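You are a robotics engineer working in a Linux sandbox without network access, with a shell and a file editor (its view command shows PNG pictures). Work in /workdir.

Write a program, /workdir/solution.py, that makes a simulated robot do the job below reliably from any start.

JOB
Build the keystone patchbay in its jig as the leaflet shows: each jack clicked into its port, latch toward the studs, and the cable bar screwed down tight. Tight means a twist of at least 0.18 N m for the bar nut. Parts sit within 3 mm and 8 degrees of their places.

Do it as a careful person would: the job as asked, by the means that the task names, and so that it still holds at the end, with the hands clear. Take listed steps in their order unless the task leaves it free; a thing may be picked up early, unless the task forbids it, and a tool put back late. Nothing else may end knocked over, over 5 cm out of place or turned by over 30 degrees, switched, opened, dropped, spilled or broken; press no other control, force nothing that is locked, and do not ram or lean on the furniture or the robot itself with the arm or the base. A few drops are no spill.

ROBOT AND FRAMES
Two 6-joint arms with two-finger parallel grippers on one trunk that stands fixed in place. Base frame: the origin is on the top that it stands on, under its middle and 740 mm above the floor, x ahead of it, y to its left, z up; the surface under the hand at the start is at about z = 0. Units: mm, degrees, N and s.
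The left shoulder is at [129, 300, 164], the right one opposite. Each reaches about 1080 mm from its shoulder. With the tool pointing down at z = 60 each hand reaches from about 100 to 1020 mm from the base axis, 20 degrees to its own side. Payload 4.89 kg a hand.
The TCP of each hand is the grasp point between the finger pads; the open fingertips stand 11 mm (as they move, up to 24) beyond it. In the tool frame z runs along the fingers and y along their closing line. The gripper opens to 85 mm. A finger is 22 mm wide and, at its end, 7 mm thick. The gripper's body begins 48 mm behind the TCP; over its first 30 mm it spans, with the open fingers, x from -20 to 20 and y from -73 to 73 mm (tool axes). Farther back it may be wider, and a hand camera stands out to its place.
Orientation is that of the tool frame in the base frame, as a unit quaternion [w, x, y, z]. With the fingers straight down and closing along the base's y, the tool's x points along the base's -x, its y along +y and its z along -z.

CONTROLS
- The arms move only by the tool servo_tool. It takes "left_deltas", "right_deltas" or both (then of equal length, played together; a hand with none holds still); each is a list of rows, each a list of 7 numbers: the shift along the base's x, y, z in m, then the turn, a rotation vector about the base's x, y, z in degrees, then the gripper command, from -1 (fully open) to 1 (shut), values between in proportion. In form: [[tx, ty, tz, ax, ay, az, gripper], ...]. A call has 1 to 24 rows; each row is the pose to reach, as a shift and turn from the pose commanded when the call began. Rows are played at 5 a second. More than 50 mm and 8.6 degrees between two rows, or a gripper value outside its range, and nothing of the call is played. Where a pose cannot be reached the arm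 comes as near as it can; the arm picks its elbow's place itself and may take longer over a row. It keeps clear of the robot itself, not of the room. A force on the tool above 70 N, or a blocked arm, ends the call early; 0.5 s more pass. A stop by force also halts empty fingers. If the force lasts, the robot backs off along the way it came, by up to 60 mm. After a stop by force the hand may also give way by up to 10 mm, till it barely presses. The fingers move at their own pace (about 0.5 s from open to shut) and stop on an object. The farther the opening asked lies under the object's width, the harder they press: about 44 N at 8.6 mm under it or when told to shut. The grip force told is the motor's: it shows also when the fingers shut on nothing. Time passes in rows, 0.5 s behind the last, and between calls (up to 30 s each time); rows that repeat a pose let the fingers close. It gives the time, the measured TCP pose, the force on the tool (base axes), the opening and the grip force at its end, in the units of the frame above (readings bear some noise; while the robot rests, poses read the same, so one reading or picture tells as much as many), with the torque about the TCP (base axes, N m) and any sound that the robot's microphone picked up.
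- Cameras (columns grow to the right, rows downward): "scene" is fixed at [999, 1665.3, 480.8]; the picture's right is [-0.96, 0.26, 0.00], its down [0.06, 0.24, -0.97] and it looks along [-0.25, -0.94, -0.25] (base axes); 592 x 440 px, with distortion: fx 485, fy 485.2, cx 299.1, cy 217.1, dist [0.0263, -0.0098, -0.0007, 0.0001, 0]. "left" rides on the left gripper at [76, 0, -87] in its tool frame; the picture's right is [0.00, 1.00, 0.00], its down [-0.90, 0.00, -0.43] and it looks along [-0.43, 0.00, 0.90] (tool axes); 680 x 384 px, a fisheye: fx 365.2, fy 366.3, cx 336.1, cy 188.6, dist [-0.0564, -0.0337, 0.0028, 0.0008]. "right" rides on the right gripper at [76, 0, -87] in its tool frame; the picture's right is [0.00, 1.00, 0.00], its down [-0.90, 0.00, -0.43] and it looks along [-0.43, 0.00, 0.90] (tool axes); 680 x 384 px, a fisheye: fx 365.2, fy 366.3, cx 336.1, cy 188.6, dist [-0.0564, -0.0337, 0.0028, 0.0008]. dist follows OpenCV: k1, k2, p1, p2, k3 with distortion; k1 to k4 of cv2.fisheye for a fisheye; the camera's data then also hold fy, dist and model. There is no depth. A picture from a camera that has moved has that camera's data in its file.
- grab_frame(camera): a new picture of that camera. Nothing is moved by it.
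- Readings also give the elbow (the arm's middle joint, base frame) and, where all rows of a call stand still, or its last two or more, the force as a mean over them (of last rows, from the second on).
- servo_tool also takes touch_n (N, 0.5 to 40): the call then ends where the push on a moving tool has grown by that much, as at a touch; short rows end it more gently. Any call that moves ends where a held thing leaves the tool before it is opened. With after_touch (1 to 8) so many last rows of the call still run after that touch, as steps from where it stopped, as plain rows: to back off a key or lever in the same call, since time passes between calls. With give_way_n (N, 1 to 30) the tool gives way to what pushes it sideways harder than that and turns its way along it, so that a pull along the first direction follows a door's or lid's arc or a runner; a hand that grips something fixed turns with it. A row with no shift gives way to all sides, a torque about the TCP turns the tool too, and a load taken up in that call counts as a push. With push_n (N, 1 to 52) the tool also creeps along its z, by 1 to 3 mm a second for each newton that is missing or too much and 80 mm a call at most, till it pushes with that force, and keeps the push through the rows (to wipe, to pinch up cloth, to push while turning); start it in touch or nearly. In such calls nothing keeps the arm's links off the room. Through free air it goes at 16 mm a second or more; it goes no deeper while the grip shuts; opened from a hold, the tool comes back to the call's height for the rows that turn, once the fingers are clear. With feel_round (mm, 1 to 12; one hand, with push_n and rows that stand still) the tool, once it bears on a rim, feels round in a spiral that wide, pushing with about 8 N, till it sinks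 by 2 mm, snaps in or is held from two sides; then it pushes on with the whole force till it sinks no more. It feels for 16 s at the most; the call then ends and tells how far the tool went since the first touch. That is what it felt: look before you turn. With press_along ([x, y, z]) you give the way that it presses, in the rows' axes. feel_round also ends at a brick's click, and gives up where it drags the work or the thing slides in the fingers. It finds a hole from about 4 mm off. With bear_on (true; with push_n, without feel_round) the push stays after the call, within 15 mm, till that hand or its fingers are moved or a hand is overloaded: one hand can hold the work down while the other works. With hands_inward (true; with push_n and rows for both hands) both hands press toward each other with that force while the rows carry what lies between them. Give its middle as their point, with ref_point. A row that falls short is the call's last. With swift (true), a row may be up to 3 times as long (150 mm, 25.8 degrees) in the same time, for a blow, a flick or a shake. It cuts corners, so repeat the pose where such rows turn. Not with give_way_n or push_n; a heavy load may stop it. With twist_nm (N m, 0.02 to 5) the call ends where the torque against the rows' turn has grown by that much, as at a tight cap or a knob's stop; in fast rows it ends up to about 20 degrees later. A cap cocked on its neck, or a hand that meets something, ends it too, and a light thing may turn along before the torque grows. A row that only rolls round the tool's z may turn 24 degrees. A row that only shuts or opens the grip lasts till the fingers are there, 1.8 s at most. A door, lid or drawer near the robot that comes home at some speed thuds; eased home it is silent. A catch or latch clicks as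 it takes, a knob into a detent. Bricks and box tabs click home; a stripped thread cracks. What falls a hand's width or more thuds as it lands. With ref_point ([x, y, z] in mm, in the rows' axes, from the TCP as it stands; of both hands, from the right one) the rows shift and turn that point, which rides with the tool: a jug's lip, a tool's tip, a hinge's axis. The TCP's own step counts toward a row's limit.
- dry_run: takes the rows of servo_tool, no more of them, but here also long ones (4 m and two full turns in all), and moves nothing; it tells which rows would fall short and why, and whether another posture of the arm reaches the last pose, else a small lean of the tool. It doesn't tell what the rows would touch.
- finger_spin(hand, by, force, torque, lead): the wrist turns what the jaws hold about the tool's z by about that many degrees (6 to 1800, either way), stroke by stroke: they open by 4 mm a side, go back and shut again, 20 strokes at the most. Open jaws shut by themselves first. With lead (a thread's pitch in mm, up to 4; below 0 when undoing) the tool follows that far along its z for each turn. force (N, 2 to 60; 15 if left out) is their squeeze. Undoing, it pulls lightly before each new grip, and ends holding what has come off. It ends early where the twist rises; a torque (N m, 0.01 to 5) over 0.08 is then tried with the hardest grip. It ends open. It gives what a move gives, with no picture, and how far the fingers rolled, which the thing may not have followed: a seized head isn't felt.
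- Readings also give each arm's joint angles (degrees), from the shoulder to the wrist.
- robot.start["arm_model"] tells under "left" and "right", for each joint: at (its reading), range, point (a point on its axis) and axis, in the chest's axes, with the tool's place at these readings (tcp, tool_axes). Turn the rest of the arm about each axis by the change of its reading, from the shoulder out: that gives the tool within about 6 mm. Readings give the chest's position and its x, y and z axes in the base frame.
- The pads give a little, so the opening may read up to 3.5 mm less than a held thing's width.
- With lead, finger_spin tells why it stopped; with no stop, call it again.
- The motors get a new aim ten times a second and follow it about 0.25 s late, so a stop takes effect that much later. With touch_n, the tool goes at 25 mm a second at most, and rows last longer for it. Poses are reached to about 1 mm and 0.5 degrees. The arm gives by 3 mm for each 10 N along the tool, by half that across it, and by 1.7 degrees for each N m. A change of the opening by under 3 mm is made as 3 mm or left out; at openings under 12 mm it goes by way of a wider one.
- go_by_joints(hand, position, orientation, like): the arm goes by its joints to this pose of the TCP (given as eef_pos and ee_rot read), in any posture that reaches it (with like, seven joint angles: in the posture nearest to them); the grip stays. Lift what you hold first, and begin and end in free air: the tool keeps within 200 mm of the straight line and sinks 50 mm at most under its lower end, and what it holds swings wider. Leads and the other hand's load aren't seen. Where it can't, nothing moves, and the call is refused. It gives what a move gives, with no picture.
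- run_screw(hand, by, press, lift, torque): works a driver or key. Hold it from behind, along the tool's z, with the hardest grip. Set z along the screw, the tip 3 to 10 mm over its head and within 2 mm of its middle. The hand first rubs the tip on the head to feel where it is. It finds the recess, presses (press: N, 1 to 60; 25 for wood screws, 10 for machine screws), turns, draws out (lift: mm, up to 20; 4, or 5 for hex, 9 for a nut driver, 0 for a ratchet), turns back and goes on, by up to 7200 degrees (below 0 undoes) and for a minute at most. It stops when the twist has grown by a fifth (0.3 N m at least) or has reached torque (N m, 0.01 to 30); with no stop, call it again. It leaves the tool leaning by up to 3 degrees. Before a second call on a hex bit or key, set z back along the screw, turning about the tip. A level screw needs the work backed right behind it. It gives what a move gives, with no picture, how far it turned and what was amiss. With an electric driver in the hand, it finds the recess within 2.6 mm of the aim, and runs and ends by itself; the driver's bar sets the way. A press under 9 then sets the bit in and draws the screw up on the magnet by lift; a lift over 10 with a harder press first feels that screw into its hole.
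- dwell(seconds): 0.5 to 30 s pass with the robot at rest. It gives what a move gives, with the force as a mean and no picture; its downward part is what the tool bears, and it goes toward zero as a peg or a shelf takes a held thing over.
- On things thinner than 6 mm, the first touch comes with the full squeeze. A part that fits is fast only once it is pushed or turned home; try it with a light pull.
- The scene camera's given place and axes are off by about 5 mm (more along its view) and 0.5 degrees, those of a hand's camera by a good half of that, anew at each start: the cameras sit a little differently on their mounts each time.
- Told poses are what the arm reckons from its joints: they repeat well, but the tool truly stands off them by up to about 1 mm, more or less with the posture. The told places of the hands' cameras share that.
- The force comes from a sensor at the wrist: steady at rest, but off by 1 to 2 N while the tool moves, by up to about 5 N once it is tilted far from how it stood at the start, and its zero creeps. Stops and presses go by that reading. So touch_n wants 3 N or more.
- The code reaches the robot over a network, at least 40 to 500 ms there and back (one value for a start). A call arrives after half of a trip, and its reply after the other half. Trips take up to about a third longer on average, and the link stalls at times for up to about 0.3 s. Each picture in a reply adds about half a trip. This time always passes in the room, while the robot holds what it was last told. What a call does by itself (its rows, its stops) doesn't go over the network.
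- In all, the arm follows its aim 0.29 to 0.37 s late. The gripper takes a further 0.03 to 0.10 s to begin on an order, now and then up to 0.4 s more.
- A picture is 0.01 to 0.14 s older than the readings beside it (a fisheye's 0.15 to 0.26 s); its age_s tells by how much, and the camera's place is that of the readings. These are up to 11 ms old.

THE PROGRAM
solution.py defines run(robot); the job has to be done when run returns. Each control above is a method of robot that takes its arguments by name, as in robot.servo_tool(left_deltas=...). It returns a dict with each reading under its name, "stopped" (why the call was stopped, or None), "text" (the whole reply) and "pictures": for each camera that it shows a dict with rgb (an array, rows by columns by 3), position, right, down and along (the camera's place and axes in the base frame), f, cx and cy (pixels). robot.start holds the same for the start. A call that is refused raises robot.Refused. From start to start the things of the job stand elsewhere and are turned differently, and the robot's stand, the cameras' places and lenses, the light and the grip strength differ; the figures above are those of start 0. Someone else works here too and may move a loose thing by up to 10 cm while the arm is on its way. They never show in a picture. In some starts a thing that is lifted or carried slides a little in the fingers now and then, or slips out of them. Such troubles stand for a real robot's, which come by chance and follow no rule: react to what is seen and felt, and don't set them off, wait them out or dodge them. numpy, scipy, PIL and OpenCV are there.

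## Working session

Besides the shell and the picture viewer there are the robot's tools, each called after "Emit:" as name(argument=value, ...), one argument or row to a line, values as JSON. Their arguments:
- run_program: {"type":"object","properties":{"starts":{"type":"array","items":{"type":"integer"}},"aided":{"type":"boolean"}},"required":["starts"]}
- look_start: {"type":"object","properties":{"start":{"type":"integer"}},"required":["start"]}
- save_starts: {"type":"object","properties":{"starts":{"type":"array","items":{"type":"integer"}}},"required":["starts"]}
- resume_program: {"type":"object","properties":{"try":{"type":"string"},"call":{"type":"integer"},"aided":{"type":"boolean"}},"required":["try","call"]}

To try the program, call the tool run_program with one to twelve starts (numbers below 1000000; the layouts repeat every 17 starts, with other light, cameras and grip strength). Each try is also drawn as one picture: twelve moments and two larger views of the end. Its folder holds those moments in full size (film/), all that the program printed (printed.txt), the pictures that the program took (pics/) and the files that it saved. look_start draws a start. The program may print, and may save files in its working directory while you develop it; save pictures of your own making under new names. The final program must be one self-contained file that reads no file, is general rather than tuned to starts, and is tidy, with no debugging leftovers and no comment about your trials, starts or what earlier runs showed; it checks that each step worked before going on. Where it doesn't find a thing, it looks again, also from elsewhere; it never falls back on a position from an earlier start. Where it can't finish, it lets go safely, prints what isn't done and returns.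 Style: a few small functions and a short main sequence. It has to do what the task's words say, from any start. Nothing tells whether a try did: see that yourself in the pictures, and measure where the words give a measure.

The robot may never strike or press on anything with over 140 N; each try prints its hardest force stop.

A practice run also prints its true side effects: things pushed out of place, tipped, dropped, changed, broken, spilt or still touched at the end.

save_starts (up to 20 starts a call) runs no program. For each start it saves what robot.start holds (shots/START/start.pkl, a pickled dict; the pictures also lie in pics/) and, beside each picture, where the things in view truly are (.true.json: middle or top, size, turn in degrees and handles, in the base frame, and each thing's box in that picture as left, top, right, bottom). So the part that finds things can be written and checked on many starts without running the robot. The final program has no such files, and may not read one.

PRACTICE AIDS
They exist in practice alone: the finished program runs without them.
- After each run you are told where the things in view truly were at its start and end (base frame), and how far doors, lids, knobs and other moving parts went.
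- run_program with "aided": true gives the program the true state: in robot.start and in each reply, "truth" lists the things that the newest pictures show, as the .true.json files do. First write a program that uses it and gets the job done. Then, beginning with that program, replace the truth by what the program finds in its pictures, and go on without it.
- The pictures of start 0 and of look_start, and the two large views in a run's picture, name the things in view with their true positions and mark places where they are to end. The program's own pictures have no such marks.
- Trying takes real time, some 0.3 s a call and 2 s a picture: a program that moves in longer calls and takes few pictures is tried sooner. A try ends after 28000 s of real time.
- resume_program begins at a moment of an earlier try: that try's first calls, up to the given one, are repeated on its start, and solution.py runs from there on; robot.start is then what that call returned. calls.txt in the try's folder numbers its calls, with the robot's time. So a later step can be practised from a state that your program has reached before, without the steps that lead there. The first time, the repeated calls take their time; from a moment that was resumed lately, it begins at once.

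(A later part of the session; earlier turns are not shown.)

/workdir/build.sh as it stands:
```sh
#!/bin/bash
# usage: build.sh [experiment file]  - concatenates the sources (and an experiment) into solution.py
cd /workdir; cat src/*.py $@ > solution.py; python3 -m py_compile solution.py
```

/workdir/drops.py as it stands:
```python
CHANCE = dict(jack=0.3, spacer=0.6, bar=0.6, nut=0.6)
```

```bash
cd /workdir; echo "CHANCE = dict(jack=0.3, spacer=0.5, bar=0.5, nut=0.5)" > drops.py; ./build.sh dbg.py drops.py inj.py
```

```text
(no output)
```

Emit:
run_program(
  starts=[47,49,50,55,56,59],
  aided=true,
)

```text
start 47: the program ran to its end; ended at 1618 s after 846 calls; force stops 0; side effects: pp nut1 is still touched; picture: runs/044_start47/film.png
truly, at the start (base frame, mm): spacer tube middle [495.0, 300.0, 25.0], turned 66.0 degrees; spacer tube middle [373.0, 165.0, 25.0], turned 39.0 degrees; cable bar middle [355.0, 249.0, 23.0], turned -135.0 degrees; panel jack middle [422.0, 370.0, 17.0], turned 68.0 degrees; panel jack middle [154.0, -21.0, 17.0], turned -166.0 degrees; panel jack middle [419.0, 432.0, 17.0], turned -44.0 degrees; panel jack middle [87.0, 257.0, 17.0], turned 173.0 degrees; panel jack middle [458.0, 614.0, 17.0], turned 77.0 degrees; panel jack middle [571.0, 444.0, 17.0], turned 78.0 degrees; panel jack middle [155.0, 87.0, 17.0], turned -116.0 degrees; panel jack middle [164.0, 154.0, 17.0], turned -152.0 degrees; bar nut middle [116.0, 96.0, 16.0], turned 101.0 degrees; bar nut middle [212.0, 375.0, 16.0], turned -53.0 degrees; patchbay leaflet middle [500.0, 70.0, 133.0], turned -133.0 degrees; patchbay kit board middle [313.0, 291.0, 10.0], turned -135.0 degrees; white network lead middle [581.0, 665.0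, 3.0]
truly, at the end (base frame, mm): spacer tube middle [350.0, 409.0, 34.0], turned 71.0 degrees; spacer tube middle [197.0, 257.0, 34.0], turned 66.0 degrees; cable bar middle [274.0, 334.0, 54.0], turned -135.0 degrees; panel jack middle [321.0, 405.0, 25.0], turned -134.0 degrees; panel jack middle [304.0, 388.0, 25.0], turned -136.0 degrees; panel jack middle [287.0, 371.0, 24.0], turned -135.0 degrees; panel jack middle [202.0, 286.0, 25.0], turned -135.0 degrees; panel jack middle [254.0, 337.0, 25.0], turned -135.0 degrees; panel jack middle [236.0, 320.0, 25.0], turned -135.0 degrees; panel jack middle [219.0, 303.0, 24.0], turned -135.0 degrees; panel jack middle [270.0, 354.0, 24.0], turned -135.0 degrees; bar nut middle [116.0, 97.0, 16.0], turned 101.0 degrees; bar nut middle [350.0, 410.0, 69.0], turned -6.0 degrees; keystone panel middle [264.0, 343.0, 35.0], turned -135.0 degrees; patchbay kit board middle [313.0, 293.0, 10.0], turned -135.0 degrees; white network lead middle [581.0, 665.0, 3.0]
Trouble with the blue jack in port 2: INJECTED at [  4.  74. 103.].
Trouble with the blue jack in port 2: INJECTED at [  2.  64. 113.].
Trouble with the orange jack in port 7: INJECTED at [267.  94.  87.].
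Trouble with the green jack in port 4: INJECTED at [192. -51.  78.].
Trouble with the red jack in port 6: INJECTED at [-152.  117.   89.].
Trouble with the white jack in port 5: no hand gets a view of that place.
m=0.2):
       ~~~~~~~~~^^^^^^^^^^^^^^^^^^^^^^^^^^^^^^^^^^^^^^^^^^^^^^^^^^^^^^^^^^^^^^^^^^^^^^^^^^^^^^^^^^^^
  File "solution.py", line 575, in servo
    self.read(self.robot.servo_tool(**{self.name + "_deltas": self.rows(poses)}, **options))
              ~~~~~~~~~~~~~~~~~~~~~^^^^^^^^^^^^^^^^^^^^^^^^^^^^^^^^^^^^^^^^^^^^^^^^^^^^^^^^
  File "solution.py", line 1675, in call
    try: out = getattr(s.r, n)(**k)
               ~~~~~~~~~~~~~~~^^^^^
           ~~~~~~~~~~~~^^
Refused: row 1 steps farther than a row can; nothing moved

sim 1617.8 real 2719 calls 846

start 49: the program ran to its end; ended at 4734 s after 2372 calls; force stops 0; side effects: pp nut0 on the floor; picture: runs/044_start49/film.png
truly, at the start (base frame, mm): spacer tube middle [603.0, 513.0, 25.0], turned -87.0 degrees; spacer tube middle [445.0, 453.0, 25.0], turned 71.0 degrees; cable bar middle [390.0, 284.0, 23.0], turned -135.0 degrees; panel jack middle [229.0, 426.0, 17.0], turned -128.0 degrees; panel jack middle [293.0, 91.0, 17.0], turned 22.0 degrees; panel jack middle [647.0, 497.0, 17.0], turned -19.0 degrees; panel jack middle [36.0, 228.0, 17.0], turned -73.0 degrees; panel jack middle [411.0, 567.0, 17.0], turned -13.0 degrees; panel jack middle [419.0, 492.0, 17.0], turned 112.0 degrees; panel jack middle [310.0, 289.0, 17.0], turned -117.0 degrees; panel jack middle [127.0, 194.0, 17.0], turned -30.0 degrees; bar nut middle [333.0, 127.0, 16.0], turned 154.0 degrees; bar nut middle [63.0, 73.0, 8.0], turned -13.0 degrees; patchbay leaflet middle [540.0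, 109.0, 133.0], turned -134.0 degrees; keystone panel middle [298.0, 376.0, 35.0], turned -135.0 degrees; patchbay kit board middle [348.0, 327.0, 10.0], turned -135.0 degrees
truly, at the end (base frame, mm): spacer tube middle [232.0, 291.0, 34.0], turned 116.0 degrees; spacer tube middle [385.0, 442.0, 34.0], turned 90.0 degrees; cable bar middle [308.0, 366.0, 53.0], turned -135.0 degrees; panel jack middle [357.0, 437.0, 24.0], turned -135.0 degrees; panel jack middle [339.0, 420.0, 24.0], turned -136.0 degrees; panel jack middle [254.0, 336.0, 24.0], turned -136.0 degrees; panel jack middle [237.0, 319.0, 24.0], turned -135.0 degrees; panel jack middle [288.0, 370.0, 25.0], turned -135.0 degrees; panel jack middle [271.0, 353.0, 25.0], turned -135.0 degrees; panel jack middle [322.0, 404.0, 25.0], turned -135.0 degrees; panel jack middle [305.0, 387.0, 25.0], turned -135.0 degrees; bar nut middle [385.0, 442.0, 63.0], turned -51.0 degrees
Trouble with the blue jack in port 1: INJECTED at [-38.  25.  90.].
Trouble with the blue jack in port 1: INJECTED at [-43.  96.  83.].
Trouble with the blue jack in port 2: INJECTED at [-84. -67.  98.].
Trouble with the blue jack in port 2: INJECTED at [-63. -42. 132.].
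Trouble with the orange jack in port 3: INJECTED at [-5. 41. 98.].
Trouble with the green jack in port 4: INJECTED at [-11.  -5.  87.].
Trouble with the green jack in port 8: INJECTED at [149.  11.  92.].
Trouble with the white jack in port 5: INJECTED at [  4.  69. 111.].
Trouble with the white jack in port 5: INJECTED at [ 13.  87. 102.].
Trouble with the spacer on stud 2: INJECTED at [ 63.  68. 134.].
Trouble with the spacer on stud 2: INJECTED at [117.  63. 104.].
Trouble with the cable bar on the spacers: INJECTED at [ 13. 101. 130.].
Trouble with the cable bar on the spacers: INJECTED at [  3.  17. 127.].
Trouble with the cable bar on the spacers: the white bar is not in the fingers as it should be.
Trouble with the cable bar on the spacers: the white bar has slid in the fingers.
Trouble with the cable bar on the spacers: the white bar has slid in the fingers.
Trouble with the cable bar on the spacers: the white bar has slid in the fingers.
Trouble with the nut on stud 1: INJECTED at [-100.    3.  154.].
Trouble with the nut on stud 1: INJECTED at [190.  32.  93.].
Trouble with the nut on stud 2: no yellow nut was found.
Trouble with the nut on stud 2: no yellow nut was found.
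Trouble with the nut on stud 2: no yellow nut was found.
Trouble with the nut on stud 2: no yellow nut was found.
Trouble with the nut on stud 2: no yellow nut was found.
Trouble with the nut on stud 2: no yellow nut was found.
Trouble with the nut on stud 2: no yellow nut was found.
Trouble with the nut on stud 2: no yellow nut was found.
Trouble with the nut on stud 2: no yellow nut was found.
Trouble with the nut on stud 2: no yellow nut was found.
Not done: the nut on stud 2.
sim 4734.3 real 7277 calls 2372

start 50: the program ran to its end; ended at 2170 s after 1043 calls; force stops 0; side effects: none; picture: runs/044_start50/film.png
truly, at the start (base frame, mm): spacer tube middle [433.0, 624.0, 25.0], turned -124.0 degrees; spacer tube middle [306.0, 497.0, 25.0], turned -43.0 degrees; cable bar middle [390.0, 284.0, 23.0], turned -135.0 degrees; panel jack middle [525.0, 602.0, 17.0], turned -153.0 degrees; panel jack middle [216.0, 224.0, 17.0], turned 162.0 degrees; panel jack middle [530.0, 496.0, 17.0], turned 60.0 degrees; panel jack middle [163.0, 263.0, 17.0], turned -19.0 degrees; panel jack middle [640.0, 409.0, 17.0], turned 28.0 degrees; panel jack middle [584.0, 503.0, 17.0], turned -60.0 degrees; panel jack middle [243.0, 71.0, 17.0], turned -29.0 degrees; panel jack middle [298.0, 90.0, 17.0], turned -51.0 degrees; bar nut middle [52.0, 70.0, 8.0], turned -64.0 degrees; bar nut middle [383.0, 167.0, 16.0], turned -36.0 degrees; patchbay leaflet middle [566.0, 134.0, 133.0], turned -137.0 degrees; blue network lead middle [567.0, 749.0, 3.0]; patchbay kit board middle [348.0, 327.0, 10.0], turned -135.0 degrees
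truly, at the end (base frame, mm): spacer tube middle [232.0, 290.0, 34.0], turned -126.0 degrees; spacer tube middle [385.0, 442.0, 34.0], turned -65.0 degrees; cable bar middle [335.0, 348.0, 11.0], turned -135.0 degrees; panel jack middle [356.0, 437.0, 24.0], turned -135.0 degrees; panel jack middle [339.0, 420.0, 25.0], turned -135.0 degrees; panel jack middle [322.0, 403.0, 24.0], turned -135.0 degrees; panel jack middle [305.0, 386.0, 25.0], turned -135.0 degrees; panel jack middle [288.0, 369.0, 24.0], turned -135.0 degrees; panel jack middle [271.0, 352.0, 25.0], turned -135.0 degrees; panel jack middle [254.0, 335.0, 25.0], turned -135.0 degrees; panel jack middle [237.0, 318.0, 25.0], turned -135.0 degrees; bar nut middle [52.0, 70.0, 8.0], turned -64.0 degrees; bar nut middle [383.0, 167.0, 16.0], turned -36.0 degrees
Trouble with the orange jack in port 3: INJECTED at [-78.  68. 117.].
Trouble with the orange jack in port 7: INJECTED at [133.  62. 130.].
Trouble with the green jack in port 8: INJECTED at [197. 193.  99.].
Trouble with the green jack in port 8: INJECTED at [100.  76.  86.].
Trouble with the red jack in port 6: INJECTED at [-88.  66. 110.].
Trouble with the red jack in port 6: INJECTED at [-62.  84.  83.].
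Trouble with the white jack in port 5: INJECTED at [-40.  71. 127.].
Trouble with the white jack in port 5: INJECTED at [ -7.  65. 122.].
Trouble with the spacer on stud 2: INJECTED at [-226.  -78.  103.].
Trouble with the spacer on stud 2: INJECTED at [-91. -50.  68.].
Trouble with the cable bar on the spacers: INJECTED at [ -6.  46. 117.].
Trouble with the cable bar on the spacers: no hand can get hold of the white bar.
Trouble with the cable bar on the spacers: no hand can get hold of the white bar.
Trouble with the cable bar on the spacers: no hand can get hold of the white bar.
Trouble with the cable bar on the spacers: no hand can get hold of the white bar.
Trouble with the cable bar on the spacers: no hand can get hold of the white bar.
Trouble with the cable bar on the spacers: no hand can get hold of the white bar.
Trouble with the cable bar on the spacers: no hand can get hold of the white bar.
Trouble with the cable bar on the spacers: no hand can get hold of the white bar.
Trouble with the cable bar on the spacers: no hand can get hold of the white bar.
Not done: the cable bar on the spacers, the nut on stud 1, the nut on stud 2.
sim 2169.8 real 3624 calls 1043

start 55: the program ran to its end; ended at 2611 s after 1291 calls; force stops 0; side effects: none; picture: runs/044_start55/film.png
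truly, at the start (base frame, mm): spacer tube middle [534.0, 395.0, 25.0], turned -94.0 degrees; spacer tube middle [392.0, 210.0, 25.0], turned -96.0 degrees; cable bar middle [355.0, 249.0, 23.0], turned -135.0 degrees; panel jack middle [480.0, 590.0, 17.0], turned -56.0 degrees; panel jack middle [-15.0, 181.0, 17.0], turned 100.0 degrees; panel jack middle [465.0, 299.0, 17.0], turned 81.0 degrees; panel jack middle [250.0, 6.0, 17.0], turned 168.0 degrees; panel jack middle [528.0, 282.0, 17.0], turned 17.0 degrees; panel jack middle [603.0, 502.0, 11.0], turned 7.0 degrees; panel jack middle [122.0, 44.0, 17.0], turned -38.0 degrees; panel jack middle [231.0, 390.0, 17.0], turned 23.0 degrees; bar nut middle [364.0, 340.0, 16.0], turned 44.0 degrees; bar nut middle [125.0, 199.0, 16.0], turned -105.0 degrees; patchbay leaflet middle [537.0, 93.0, 133.0], turned -136.0 degrees; keystone panel middle [263.0, 341.0, 35.0], turned -135.0 degrees; patchbay kit board middle [313.0, 291.0, 10.0], turned -135.0 degrees
truly, at the end (base frame, mm): spacer tube middle [350.0, 407.0, 34.0], turned -109.0 degrees; cable bar middle [274.0, 331.0, 53.0], turned -135.0 degrees; panel jack middle [322.0, 402.0, 24.0], turned -135.0 degrees; panel jack middle [304.0, 385.0, 25.0], turned -135.0 degrees; panel jack middle [287.0, 368.0, 24.0], turned -135.0 degrees; panel jack middle [203.0, 283.0, 25.0], turned -135.0 degrees; panel jack middle [254.0, 334.0, 25.0], turned -135.0 degrees; panel jack middle [237.0, 317.0, 25.0], turned -135.0 degrees; panel jack middle [220.0, 300.0, 25.0], turned -135.0 degrees; panel jack middle [271.0, 351.0, 24.0], turned -135.0 degrees; bar nut middle [350.0, 407.0, 63.0], turned -178.0 degrees; bar nut middle [198.0, 254.0, 63.0],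 turned -24.0 degrees
Trouble with the blue jack in port 2: INJECTED at [-11.  73. 115.].
Trouble with the orange jack in port 7: INJECTED at [56. -3. 95.].
Trouble with the red jack in port 6: INJECTED at [-124.   73.   90.].
Trouble with the white jack in port 5: INJECTED at [75. 74. 96.].
Trouble with the spacer on stud 2: INJECTED at [123.  26. 123.].
Trouble with the spacer on stud 2: INJECTED at [172.  66. 105.].
Trouble with the nut on stud 1: INJECTED at [-105.   24.  167.].
Trouble with the nut on stud 2: INJECTED at [177.  22. 123.].
Trouble with the nut on stud 2: INJECTED at [145.  19. 105.].
sim 2610.5 real 4677 calls 1291

start 56: the program ran to its end; ended at 3595 s after 1616 calls; force stops 0; side effects: none; picture: runs/044_start56/film.png
truly, at the start (base frame, mm): spacer tube middle [504.0, 264.0, 25.0], turned -153.0 degrees; spacer tube middle [465.0, 491.0, 25.0], turned 14.0 degrees; cable bar middle [355.0, 249.0, 23.0], turned -135.0 degrees; panel jack middle [362.0, 320.0, 17.0], turned -76.0 degrees; panel jack middle [293.0, 116.0, 17.0], turned -146.0 degrees; panel jack middle [424.0, 384.0, 17.0], turned -36.0 degrees; panel jack middle [101.0, -5.0, 11.0], turned -147.0 degrees; panel jack middle [561.0, 570.0, 9.0], turned -64.0 degrees; panel jack middle [605.0, 369.0, 17.0], turned -94.0 degrees; panel jack middle [221.0, 217.0, 17.0], turned 3.0 degrees; panel jack middle [135.0, 338.0, 17.0], turned 156.0 degrees; bar nut middle [346.0, 139.0, 16.0], turned 124.0 degrees; bar nut middle [290.0, 257.0, 16.0], turned -20.0 degrees; patchbay leaflet middle [520.0, 79.0, 133.0], turned -137.0 degrees; white network lead middle [581.0, 665.0, 3.0]; blue network lead middle [532.0, 713.0, 3.0]
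truly, at the end (base frame, mm): spacer tube middle [197.0, 255.0, 34.0], turned 13.0 degrees; cable bar middle [272.0, 331.0, 53.0], turned -135.0 degrees; panel jack middle [303.0, 385.0, 25.0], turned -135.0 degrees; panel jack middle [320.0, 402.0, 24.0], turned -135.0 degrees; panel jack middle [286.0, 368.0, 24.0], turned -135.0 degrees; panel jack middle [270.0, 351.0, 24.0], turned -135.0 degrees; panel jack middle [253.0, 334.0, 25.0], turned -135.0 degrees; panel jack middle [236.0, 317.0, 24.0], turned -134.0 degrees; panel jack middle [219.0, 300.0, 24.0], turned -135.0 degrees; panel jack middle [202.0, 283.0, 24.0], turned -135.0 degrees; bar nut middle [197.0, 254.0, 63.0], turned 24.0 degrees; bar nut middle [349.0, 408.0, 63.0], turned 107.0 degrees
Trouble with the blue jack in port 1: the fingers met something on their way to the blue jack.
Trouble with the blue jack in port 1: INJECTED at [  3. 193. 106.].
Trouble with the blue jack in port 1: the left arm did not get through: stopped in row 16 (left hand): the hel
Trouble with the blue jack in port 1: INJECTED at [-71. -64.  99.].
Trouble with the blue jack in port 2: INJECTED at [-41. -65. 100.].
Trouble with the green jack in port 4: the right arm did not get through: it fell short.
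Trouble with the green jack in port 4: the right arm did not get through: stopped in row 5 (right hand): the h
Trouble with the green jack in port 4: INJECTED at [181.  85.  88.].
Trouble with the green jack in port 8: INJECTED at [161.  68.  94.].
Trouble with the red jack in port 6: INJECTED at [ 29.  -6. 126.].
Trouble with the white jack in port 5: INJECTED at [-84.  60.  93.].
Trouble with the white jack in port 5: INJECTED at [-28.  16. 109.].
Trouble with the spacer on stud 2: INJECTED at [139.  68.  94.].
Trouble with the spacer on stud 2: INJECTED at [ 74.  66. 122.].
Trouble with the cable bar on the spacers: INJECTED at [  8.  18. 147.].
Trouble with the nut on stud 1: INJECTED at [-85.  25. 159.].
Trouble with the nut on stud 1: the left arm did not get through: stopped in row 2 (left hand): the held thing
Trouble with the nut on stud 1: INJECTED at [-87.  72. 114.].
Trouble with the nut on stud 2: INJECTED at [ 79.  75. 116.].
Trouble with the nut on stud 2: INJECTED at [134.  69. 122.].
sim 3595.1 real 6142 calls 1616

start 59: the program ran to its end; ended at 3263 s after 1618 calls; force stops 0; side effects: none; picture: runs/044_start59/film.png
truly, at the start (base frame, mm): spacer tube middle [339.0, 493.0, 25.0], turned -113.0 degrees; spacer tube middle [243.0, 449.0, 25.0], turned 143.0 degrees; cable bar middle [390.0, 284.0, 23.0], turned -135.0 degrees; panel jack middle [564.0, 545.0, 17.0], turned 68.0 degrees; panel jack middle [77.0, 69.0, 9.0], turned -116.0 degrees; panel jack middle [532.0, 322.0, 17.0], turned 8.0 degrees; panel jack middle [51.0, 228.0, 17.0], turned 131.0 degrees; panel jack middle [538.0, 478.0, 17.0], turned 129.0 degrees; panel jack middle [463.0, 460.0, 17.0], turned -151.0 degrees; panel jack middle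 [258.0, 218.0, 17.0], turned 87.0 degrees; panel jack middle [230.0, 122.0, 17.0], turned -90.0 degrees; bar nut middle [182.0, 98.0, 16.0], turned -24.0 degrees; bar nut middle [155.0, 286.0, 16.0], turned 74.0 degrees; keystone panel middle [298.0, 376.0, 35.0], turned -135.0 degrees; patchbay kit board middle [348.0, 327.0, 10.0], turned -135.0 degrees; patchbay leaflet middle [575.0, 146.0, 133.0], turned -137.0 degrees
truly, at the end (base frame, mm): spacer tube middle [232.0, 288.0, 34.0], turned 103.0 degrees; spacer tube middle [383.0, 442.0, 34.0], turned 83.0 degrees; cable bar middle [307.0, 365.0, 53.0], turned -135.0 degrees; panel jack middle [355.0, 437.0, 24.0], turned -134.0 degrees; panel jack middle [338.0, 420.0, 25.0], turned -134.0 degrees; panel jack middle [254.0, 335.0, 25.0], turned -135.0 degrees; panel jack middle [237.0, 318.0, 25.0], turned -134.0 degrees; panel jack middle [287.0, 369.0, 25.0], turned -136.0 degrees; panel jack middle [271.0, 352.0, 25.0], turned -135.0 degrees; panel jack middle [321.0, 403.0, 25.0], turned -135.0 degrees; panel jack middle [304.0, 386.0, 25.0], turned -134.0 degrees; bar nut middle [232.0, 289.0, 63.0], turned 142.0 degrees; bar nut middle [384.0, 442.0, 63.0], turned -98.0 degrees
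Trouble with the blue jack in port 1: the blue jack is not in the fingers as it should be.
Trouble with the blue jack in port 1: INJECTED at [-52.  76.  77.].
Trouble with the blue jack in port 1: INJECTED at [-43.  81. 127.].
Trouble with the blue jack in port 2: INJECTED at [260.  47.  91.].
Trouble with the blue jack in port 2: INJECTED at [ 17.  72. 104.].
Trouble with the orange jack in port 3: INJECTED at [131.  61. 121.].
Trouble with the orange jack in port 3: INJECTED at [ -8.  60. 115.].
Trouble with the orange jack in port 7: INJECTED at [  8.  58. 116.].
Trouble with the orange jack in port 7: INJECTED at [57. 57. 97.].
Trouble with the green jack in port 4: INJECTED at [-19.  11. 111.].
Trouble with the green jack in port 4: INJECTED at [-15.   2. 130.].
Trouble with the spacer on stud 1: INJECTED at [-108.   13.  105.].
Trouble with the spacer on stud 1: INJECTED at [-65.  45. 136.].
Trouble with the cable bar on the spacers: INJECTED at [  2.  26. 140.].
Trouble with the cable bar on the spacers: INJECTED at [-2. 58. 85.].
sim 3262.6 real 5916 calls 1618
```

```bash
cd /workdir; tail -48 runs/044_start47/log.txt | cut -c1-220 | head -34; echo; grep -B8 -A8 "no hand gets a view" runs/044_start47/log.txt | cut -c1-200
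```

```text
 823   1583  Done: the cable bar on the spacers.
 823   1583  LOCATE the nut on stud 1
 829   1592  examine yellow True [ 10.7 -59.2  15.6] flat | bar nut true-est [ 0.1 -0.3  0.4] tilt 0 est 0
 829   1592  MOVE yellow right [ 10.7 -59.2  15.6] -> seat lean 0 0 width 26.2 
 833   1600  seen_at [-0.1 -0.1  0.  -0.  -0.   0. ] | bar nut true-est [ 0.2 -0.2  0.4] tilt 0 est 0
 835   1604    servo_ {'touch_n': 6} z 35.8 F [0.7, 0.9, -0.4] Tz 0.03 gap 42.1 
 837   1606  held gap 25.5 | bar nut true-est [ 1.  -0.6  0.3] tilt 0 est 0
 837   1606  seen_at [-0.1 -0.6 -0.  -0.  -0.  -0. ] | bar nut true-est [ 1.  -0.   0.4] tilt 0 est 0
 841   1610  held gap 25.5 | bar nut true-est [ 1.5 -0.  -0.6] tilt 0 est 0
 841   1610  seen_at [ 0.5  0.3 -0.  -0.  -0.  -0. ] | bar nut true-est [ 1.1 -0.4 -0.6] tilt 0 est 0
 841   1610  panel [ 3.3  0.3 -0.   0.   0.   0.4]
 845   1618    servo_ {'touch_n': 4} z 89.7 F [0.7, 0.2, -0.8] Tz 0.03 gap 25.5 touch
 846   1618  refused servo_tool row 1 steps farther than a row can; nothing moved
 846   1618  Traceback (most recent call last):
  File "solution.py", line 1726, in run
    try: (resume if "RESUME" in globals() else _run)(Proxy(robot))
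         ~~~~~~~~~~~~~~~~~~~~~~~~~~~~~~~~~~~~~~~~~~~^^^^^^^^^^^^^^
  File "solution.py", line 1655, in run
    build(cell, to_do)
    ~~~~~^^^^^^^^^^^^^
  File "solution.py", line 1768, in build
    if install(cell, seat): print(f"Done: {seat.name}."); to_do.remove(seat)
       ~~~~~~~^^^^^^^^^^^^
  File "solution.py", line 1633, in install
    if advance(cell, seat):
       ~~~~~~~^^^^^^^^^^^^
  File "solution.py", line 1619, in advance
    fit(cell, move, seat)
    ~~~^^^^^^^^^^^^^^^^^^
  File "solution.py", line 1593, in fit
    seat.fit(cell, move.arm, seat, line_up(cell, move.arm, seat, move.end))
    ~~~~~~~~^^^^^^^^^^^^^^^^^^^^^^^^^^^^^^^^^^^^^^^^^^^^^^^^^^^^^^^^^^^^^^^
  File "solution.py", line 1550, in screw_down
    if arm.servo([rolled(roll, -(roll + STROKE) / 360 * PITCH) for roll in rolls[1:]], twist_nm=0.2):

 651   1242  seen_at [ 0.2 -0.3 -0.   0.  -0.   0.4] | panel jack true-est [ 0.2 -0.5  0.3] tilt 0 est 0
 655   1245  held gap 24.8 | panel jack true-est [-0.1 -0.4  0.1] tilt 0 est 0
 655   1245  seen_at [ 0.3  0.3 -0.  -0.   0.   0.3] | panel jack true-est [-0.4 -0.7  0.1] tilt 0 est 0
 655   1245  panel [ 0.7  0.5  0.   0.  -0.  -0.1]
 658   1251    servo_ {'touch_n': 5} z 53.9 F [1.4, 1.1, -0.5] Tz 0.01 gap 24.8 touch
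 659   1253    servo_ {'touch_n': 22} z 47.8 F [1.4, 0.1, 1.0] Tz 0.03 gap 24.8 touch heard: snap
 661   1257  Done: the red jack in port 6.
 661   1257  LOCATE the white jack in port 5
 661   1257  Trouble with the white jack in port 5: no hand gets a view of that place.
 661   1257  LOCATE the white jack in port 5
 671   1278  examine white True [-332.2  -50.6   16. ] flat | panel jack true-est [ 0.7 -1.   0.9] tilt 90 est 90
 671   1278  MOVE white left [-332.2  -50.6   16. ] -> [-135.    72.    23.7] lean 30 60 width 24.6 
 676   1296  seen_at [ 0.4 -0.2  0.   0.   0.  -0.2] | panel jack true-est [ 0.3 -0.8  0.9] tilt 90 est 90
 678   1301    servo_ {'touch_n': 6} z 36.6 F [0.5, 0.5, 0.0] Tz 0.06 gap 41.2 
 684   1313    servo_ {'touch_n': 4} z 38.3 F [0.0, -1.2, -0.9] Tz 0.01 gap 24.8 touch
 686   1316  LOCATE the white jack in port 5
 692   1324  examine white True [-136.5   71.9   23.6] flat | panel jack true-est [-0.5 -0.3  0.3] tilt 0 est 0
```

```bash
cd /workdir; grep -A14 "cable bar on the spacers: INJECTED" runs/044_start50/log.txt | cut -c1-200; echo; grep -n "LOCATE the cable bar" runs/044_start49/log.txt | head -1; sed -n '/LOCATE the cable bar/,/Done: the cable bar/p' runs/044_start49/log.txt | cut -c1-200
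```

```text
 986   1838  Trouble with the cable bar on the spacers: INJECTED at [ -6.  46. 117.].
 986   1838  LOCATE the cable bar on the spacers
 992   1844  examine steel False [-127.2   26.6   26.7] LEANING | spacer tube true-est [-21.6  -5.8   7.3] tilt 0 est 0
 992   1844  examine white True [-6.2 45.7 10.6] flat | cable bar true-est [ 0.1 -0.4  0.4] tilt 0 est 0
 992   1844  Trouble with the cable bar on the spacers: no hand can get hold of the white bar.
 992   1844  LOCATE the cable bar on the spacers
 998   1880  examine white True [-5.9 45.9 10.6] flat | cable bar true-est [ 0.2 -0.1  0.4] tilt 0 est 0
 998   1880  Trouble with the cable bar on the spacers: no hand can get hold of the white bar.
 998   1880  LOCATE the cable bar on the spacers
1004   1916  examine white True [-6.  45.6 10.6] flat | cable bar true-est [ 0.3 -0.3  0.4] tilt 0 est 0
1004   1916  Trouble with the cable bar on the spacers: no hand can get hold of the white bar.
1004   1916  LOCATE the cable bar on the spacers
1010   1951  examine white True [-6.  45.8 10.6] flat | cable bar true-est [ 0.2 -0.2  0.4] tilt 0 est 0
1010   1951  Trouble with the cable bar on the spacers: no hand can get hold of the white bar.
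1010   1951  LOCATE the cable bar on the spacers

345:1053   2083  LOCATE the cable bar on the spacers
1053   2083  LOCATE the cable bar on the spacers
1059   2091  examine white True [  0.2 131.   22.6] flat | cable bar true-est [0.5 0.4 0.4] tilt 0 est 0
1059   2091  MOVE white right [  0.2 131.   22.6] -> seat lean 0 0 width 18.0 
1063   2114  seen_at [-0.1 -0.3 -0.  -0.   0.  -0.1] | cable bar true-est [0.6 0.6 0.4] tilt 0 est 0
1065   2120    servo_ {'touch_n': 6} z 40.5 F [-1.3, -0.6, 1.3] Tz -0.01 gap 34.3 
1067   2121  held gap 18.0 | cable bar true-est [0.6 0.7 0.1] tilt 0 est 0
1067   2121  seen_at [ 0.1  0.3 -0.   0.  -0.   0.1] | cable bar true-est [0.5 0.4 0.4] tilt 0 est 0
1071   2127    servo_ {} z 147.6 F [0.0, -1.3, 0.6] Tz -0.01 gap 31.9  heard: thud
1073   2128  held gap 0.0 | cable bar true-est [   1.8   -0.9 -118.8] tilt 0 est 5
1075   2132  Trouble with the cable bar on the spacers: INJECTED at [ 13. 101. 130.].
1075   2132  LOCATE the cable bar on the spacers
1081   2138  examine white True [ 12.3 102.   10.6] flat | cable bar true-est [ 0.7 -0.5  0.4] tilt 0 est 0
1081   2138  MOVE white right [ 12.3 102.   10.6] -> seat lean 0 0 width 18.0 
1086   2173  seen_at [-0.  -0.3 -0.   0.  -0.   0. ] | cable bar true-est [ 0.7 -0.2  0.4] tilt 0 est 180
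1088   2178    servo_ {'touch_n': 6} z 34.6 F [-1.7, -1.3, 0.8] Tz 0.01 gap 33.6 
1090   2180  held gap 18.0 | cable bar true-est [ 0.6  0.  -0. ] tilt 0 est 180
1090   2180  seen_at [ 0.3 -0.1 -0.  -0.   0.  -0. ] | cable bar true-est [0.3 0.1 0.4] tilt 0 est 180
1096   2188  held gap 0.0 | keystone panel true-est [ -8.3  13.9 -92.2] tilt 0 est 176
1098   2191  Trouble with the cable bar on the spacers: INJECTED at [  3.  17. 127.].
1098   2191  LOCATE the cable bar on the spacers
1104   2198  examine steel False [123.1 -25.9  31.6] LEANING | spacer tube true-est [ 39.4 -15.9   2.3] tilt 0 est 0
1104   2198  examine white True [ 3.9 72.3 10.6] flat | cable bar true-est [0.8 0.6 0.4] tilt 0 est 0
1104   2198  MOVE white right [ 3.9 72.3 10.6] -> seat lean 0 0 width 18.0 
1108   2231  seen_at [ 0.2  0.  -0.  -0.   0.   0. ] | cable bar true-est [0.5 0.6 0.4] tilt 0 est 180
1110   2236    servo_ {'touch_n': 6} z 34.5 F [-0.8, -1.2, 1.5] Tz -0.01 gap 33.6 
1113   2241  Trouble with the cable bar on the spacers: the white bar is not in the fingers as it should be.
1113   2241  LOCATE the cable bar on the spacers
1119   2248  examine white True [ 2.3 74.5 10.6] flat | cable bar true-est [0.1 0.1 0.4] tilt 0 est 0
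1119   2248  MOVE white right [ 2.3 74.5 10.6] -> seat lean 0 0 width 18.0 
1123   2279  seen_at [ 0.4  0.1 -0.  -0.   0.  -0. ] | cable bar true-est [-0.3 -0.   0.4] tilt 0 est 0
1125   2284    servo_ {'touch_n': 6} z 34.0 F [-1.0, -1.3, 1.0] Tz 0.0 gap 34.1 
1127   2286  held gap 18.0 | cable bar true-est [-0.3 -0.2  0.5] tilt 0 est 0
1127   2286  seen_at [-0.8 -0.4 -0.  -0.  -0.   0. ] | cable bar true-est [0.6 0.2 0.4] tilt 0 est 0
1131   2291  held gap 18.0 | cable bar true-est [ 1.3 -0.1  0.6] tilt 0 est 0
1131   2291  seen_at [ 3.3  3.1 -0.   0.  -0.  -0. ] | cable bar true-est [-2.1 -3.2  0.6] tilt 0 est 0
1136   2300    servo_ {'touch_n': 4} z 34.1 F [-2.5, -2.9, 6.0] Tz -0.05 gap 18.0 touch
1138   2303  Trouble with the cable bar on the spacers: the white bar has slid in the fingers.
1138   2303  LOCATE the cable bar on the spacers
1144   2310  examine white True [ 1.4 74.9 10.6] flat | cable bar true-est [ 0.2 -0.3  0.4] tilt 0 est 0
1144   2310  MOVE white right [ 1.4 74.9 10.6] -> seat lean 0 0 width 18.0 
1148   2342  seen_at [-0.2  0.  -0.  -0.   0.  -0. ] | cable bar true-est [ 0.4 -0.3  0.4] tilt 0 est 0
1150   2348    servo_ {'touch_n': 6} z 34.3 F [-1.1, -1.2, 1.4] Tz -0.01 gap 34.3 
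1152   2349  held gap 18.0 | cable bar true-est [0.1 0.7 0.3] tilt 0 est 0
1152   2349  seen_at [-0.5 -0.  -0.  -0.  -0.   0. ] | cable bar true-est [0.6 0.7 0.4] tilt 0 est 0
1156   2353  held gap 18.0 | cable bar true-est [ 1.6  0.1 -0.4] tilt 0 est 0
1156   2353  seen_at [ 2.5  2.1 -0.   0.  -0.  -0.1] | cable bar true-est [-0.9 -2.  -0.4] tilt 0 est 0
1161   2363    servo_ {'touch_n': 4} z 34.2 F [-0.5, -1.6, 1.4] Tz -0.03 gap 18.0 touch
1163   2366  Trouble with the cable bar on the spacers: the white bar has slid in the fingers.
1163   2366  LOCATE the cable bar on the spacers
1169   2373  examine white True [ 0.4 74.9 10.6] flat | cable bar true-est [0.5 0.  0.4] tilt 0 est 0
1169   2373  MOVE white right [ 0.4 74.9 10.6] -> seat lean 0 0 width 18.0 
1173   2408  seen_at [ 0.1  0.2 -0.  -0.   0.  -0.1] | cable bar true-est [ 0.4 -0.1  0.4] tilt 0 est 180
1175   2414    servo_ {'touch_n': 6} z 34.3 F [-0.9, -0.8, 0.7] Tz -0.01 gap 34.1 
1177   2415  held gap 18.0 | cable bar true-est [ 0.2 -0.   0.3] tilt 0 est 180
1177   2415  seen_at [-0.7  0.  -0.  -0.  -0.   0.1] | cable bar true-est [ 0.9 -0.1  0.4] tilt 0 est 180
1181   2420  held gap 18.0 | cable bar true-est [ 1.  -0.6  0. ] tilt 0 est 180
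1181   2420  seen_at [ 2.   1.3 -0.   0.  -0.  -0.1] | cable bar true-est [-1.  -1.9  0. ] tilt 0 est 180
1186   2428    servo_ {'touch_n': 4} z 34.1 F [-0.6, -1.2, 1.0] Tz 0.0 gap 18.0 touch
1188   2431  Trouble with the cable bar on the spacers: the white bar has slid in the fingers.
1188   2431  LOCATE the cable bar on the spacers
1194   2438  examine white True [ 0.1 75.1 10.6] flat | cable bar true-est [ 0.1 -0.1  0.4] tilt 0 est 0
1194   2438  MOVE white right [ 0.1 75.1 10.6] -> seat lean 0 0 width 18.0 
1199   2474  seen_at [ 0.3  0.2 -0.   0.  -0.   0. ] | cable bar true-est [-0.2 -0.3  0.4] tilt 0 est 180
1201   2479    servo_ {'touch_n': 6} z 34.3 F [-1.1, -0.7, 1.4] Tz 0.0 gap 34.1 
1203   2481  held gap 18.0 | cable bar true-est [-0.  -0.6  0.3] tilt 0 est 180
1203   2481  seen_at [ 0.5 -0.1 -0.  -0.  -0.  -0.2] | cable bar true-est [-0.5 -0.5  0.4] tilt 0 est 180
1207   2486  held gap 18.0 | cable bar true-est [0.2 0.1 0.1] tilt 0 est 180
1207   2486  seen_at [ 0.1  0.3 -0.  -0.   0.   0. ] | cable bar true-est [ 0.  -0.2  0.1] tilt 0 est 180
1207   2486  panel [ 2.9  2.2 -0.   0.  -0.  -0.3]
1210   2492    servo_ {'touch_n': 7} z 88.3 F [-1.6, -2.3, 3.7] Tz -0.02 gap 18.0 touch
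1211   2497    servo_ {'push_n': 10, 'feel_round': 3} z 77.2 F [-1.6, -1.1, 2.5] Tz -0.01 gap 18.0 stopped in row 6 (right hand): it sank and bears again, or is held from two sides; the commanded pose
1212   2498    servo_ {'touch_n': 10} z 77.2 F [-2.2, -1.9, 7.6] Tz -0.16 gap 18.0 
1215   2502  panel [ 2.3  0.7  0.  -0.   0.   0.3]
1215   2502  Done: the cable bar on the spacers.
```

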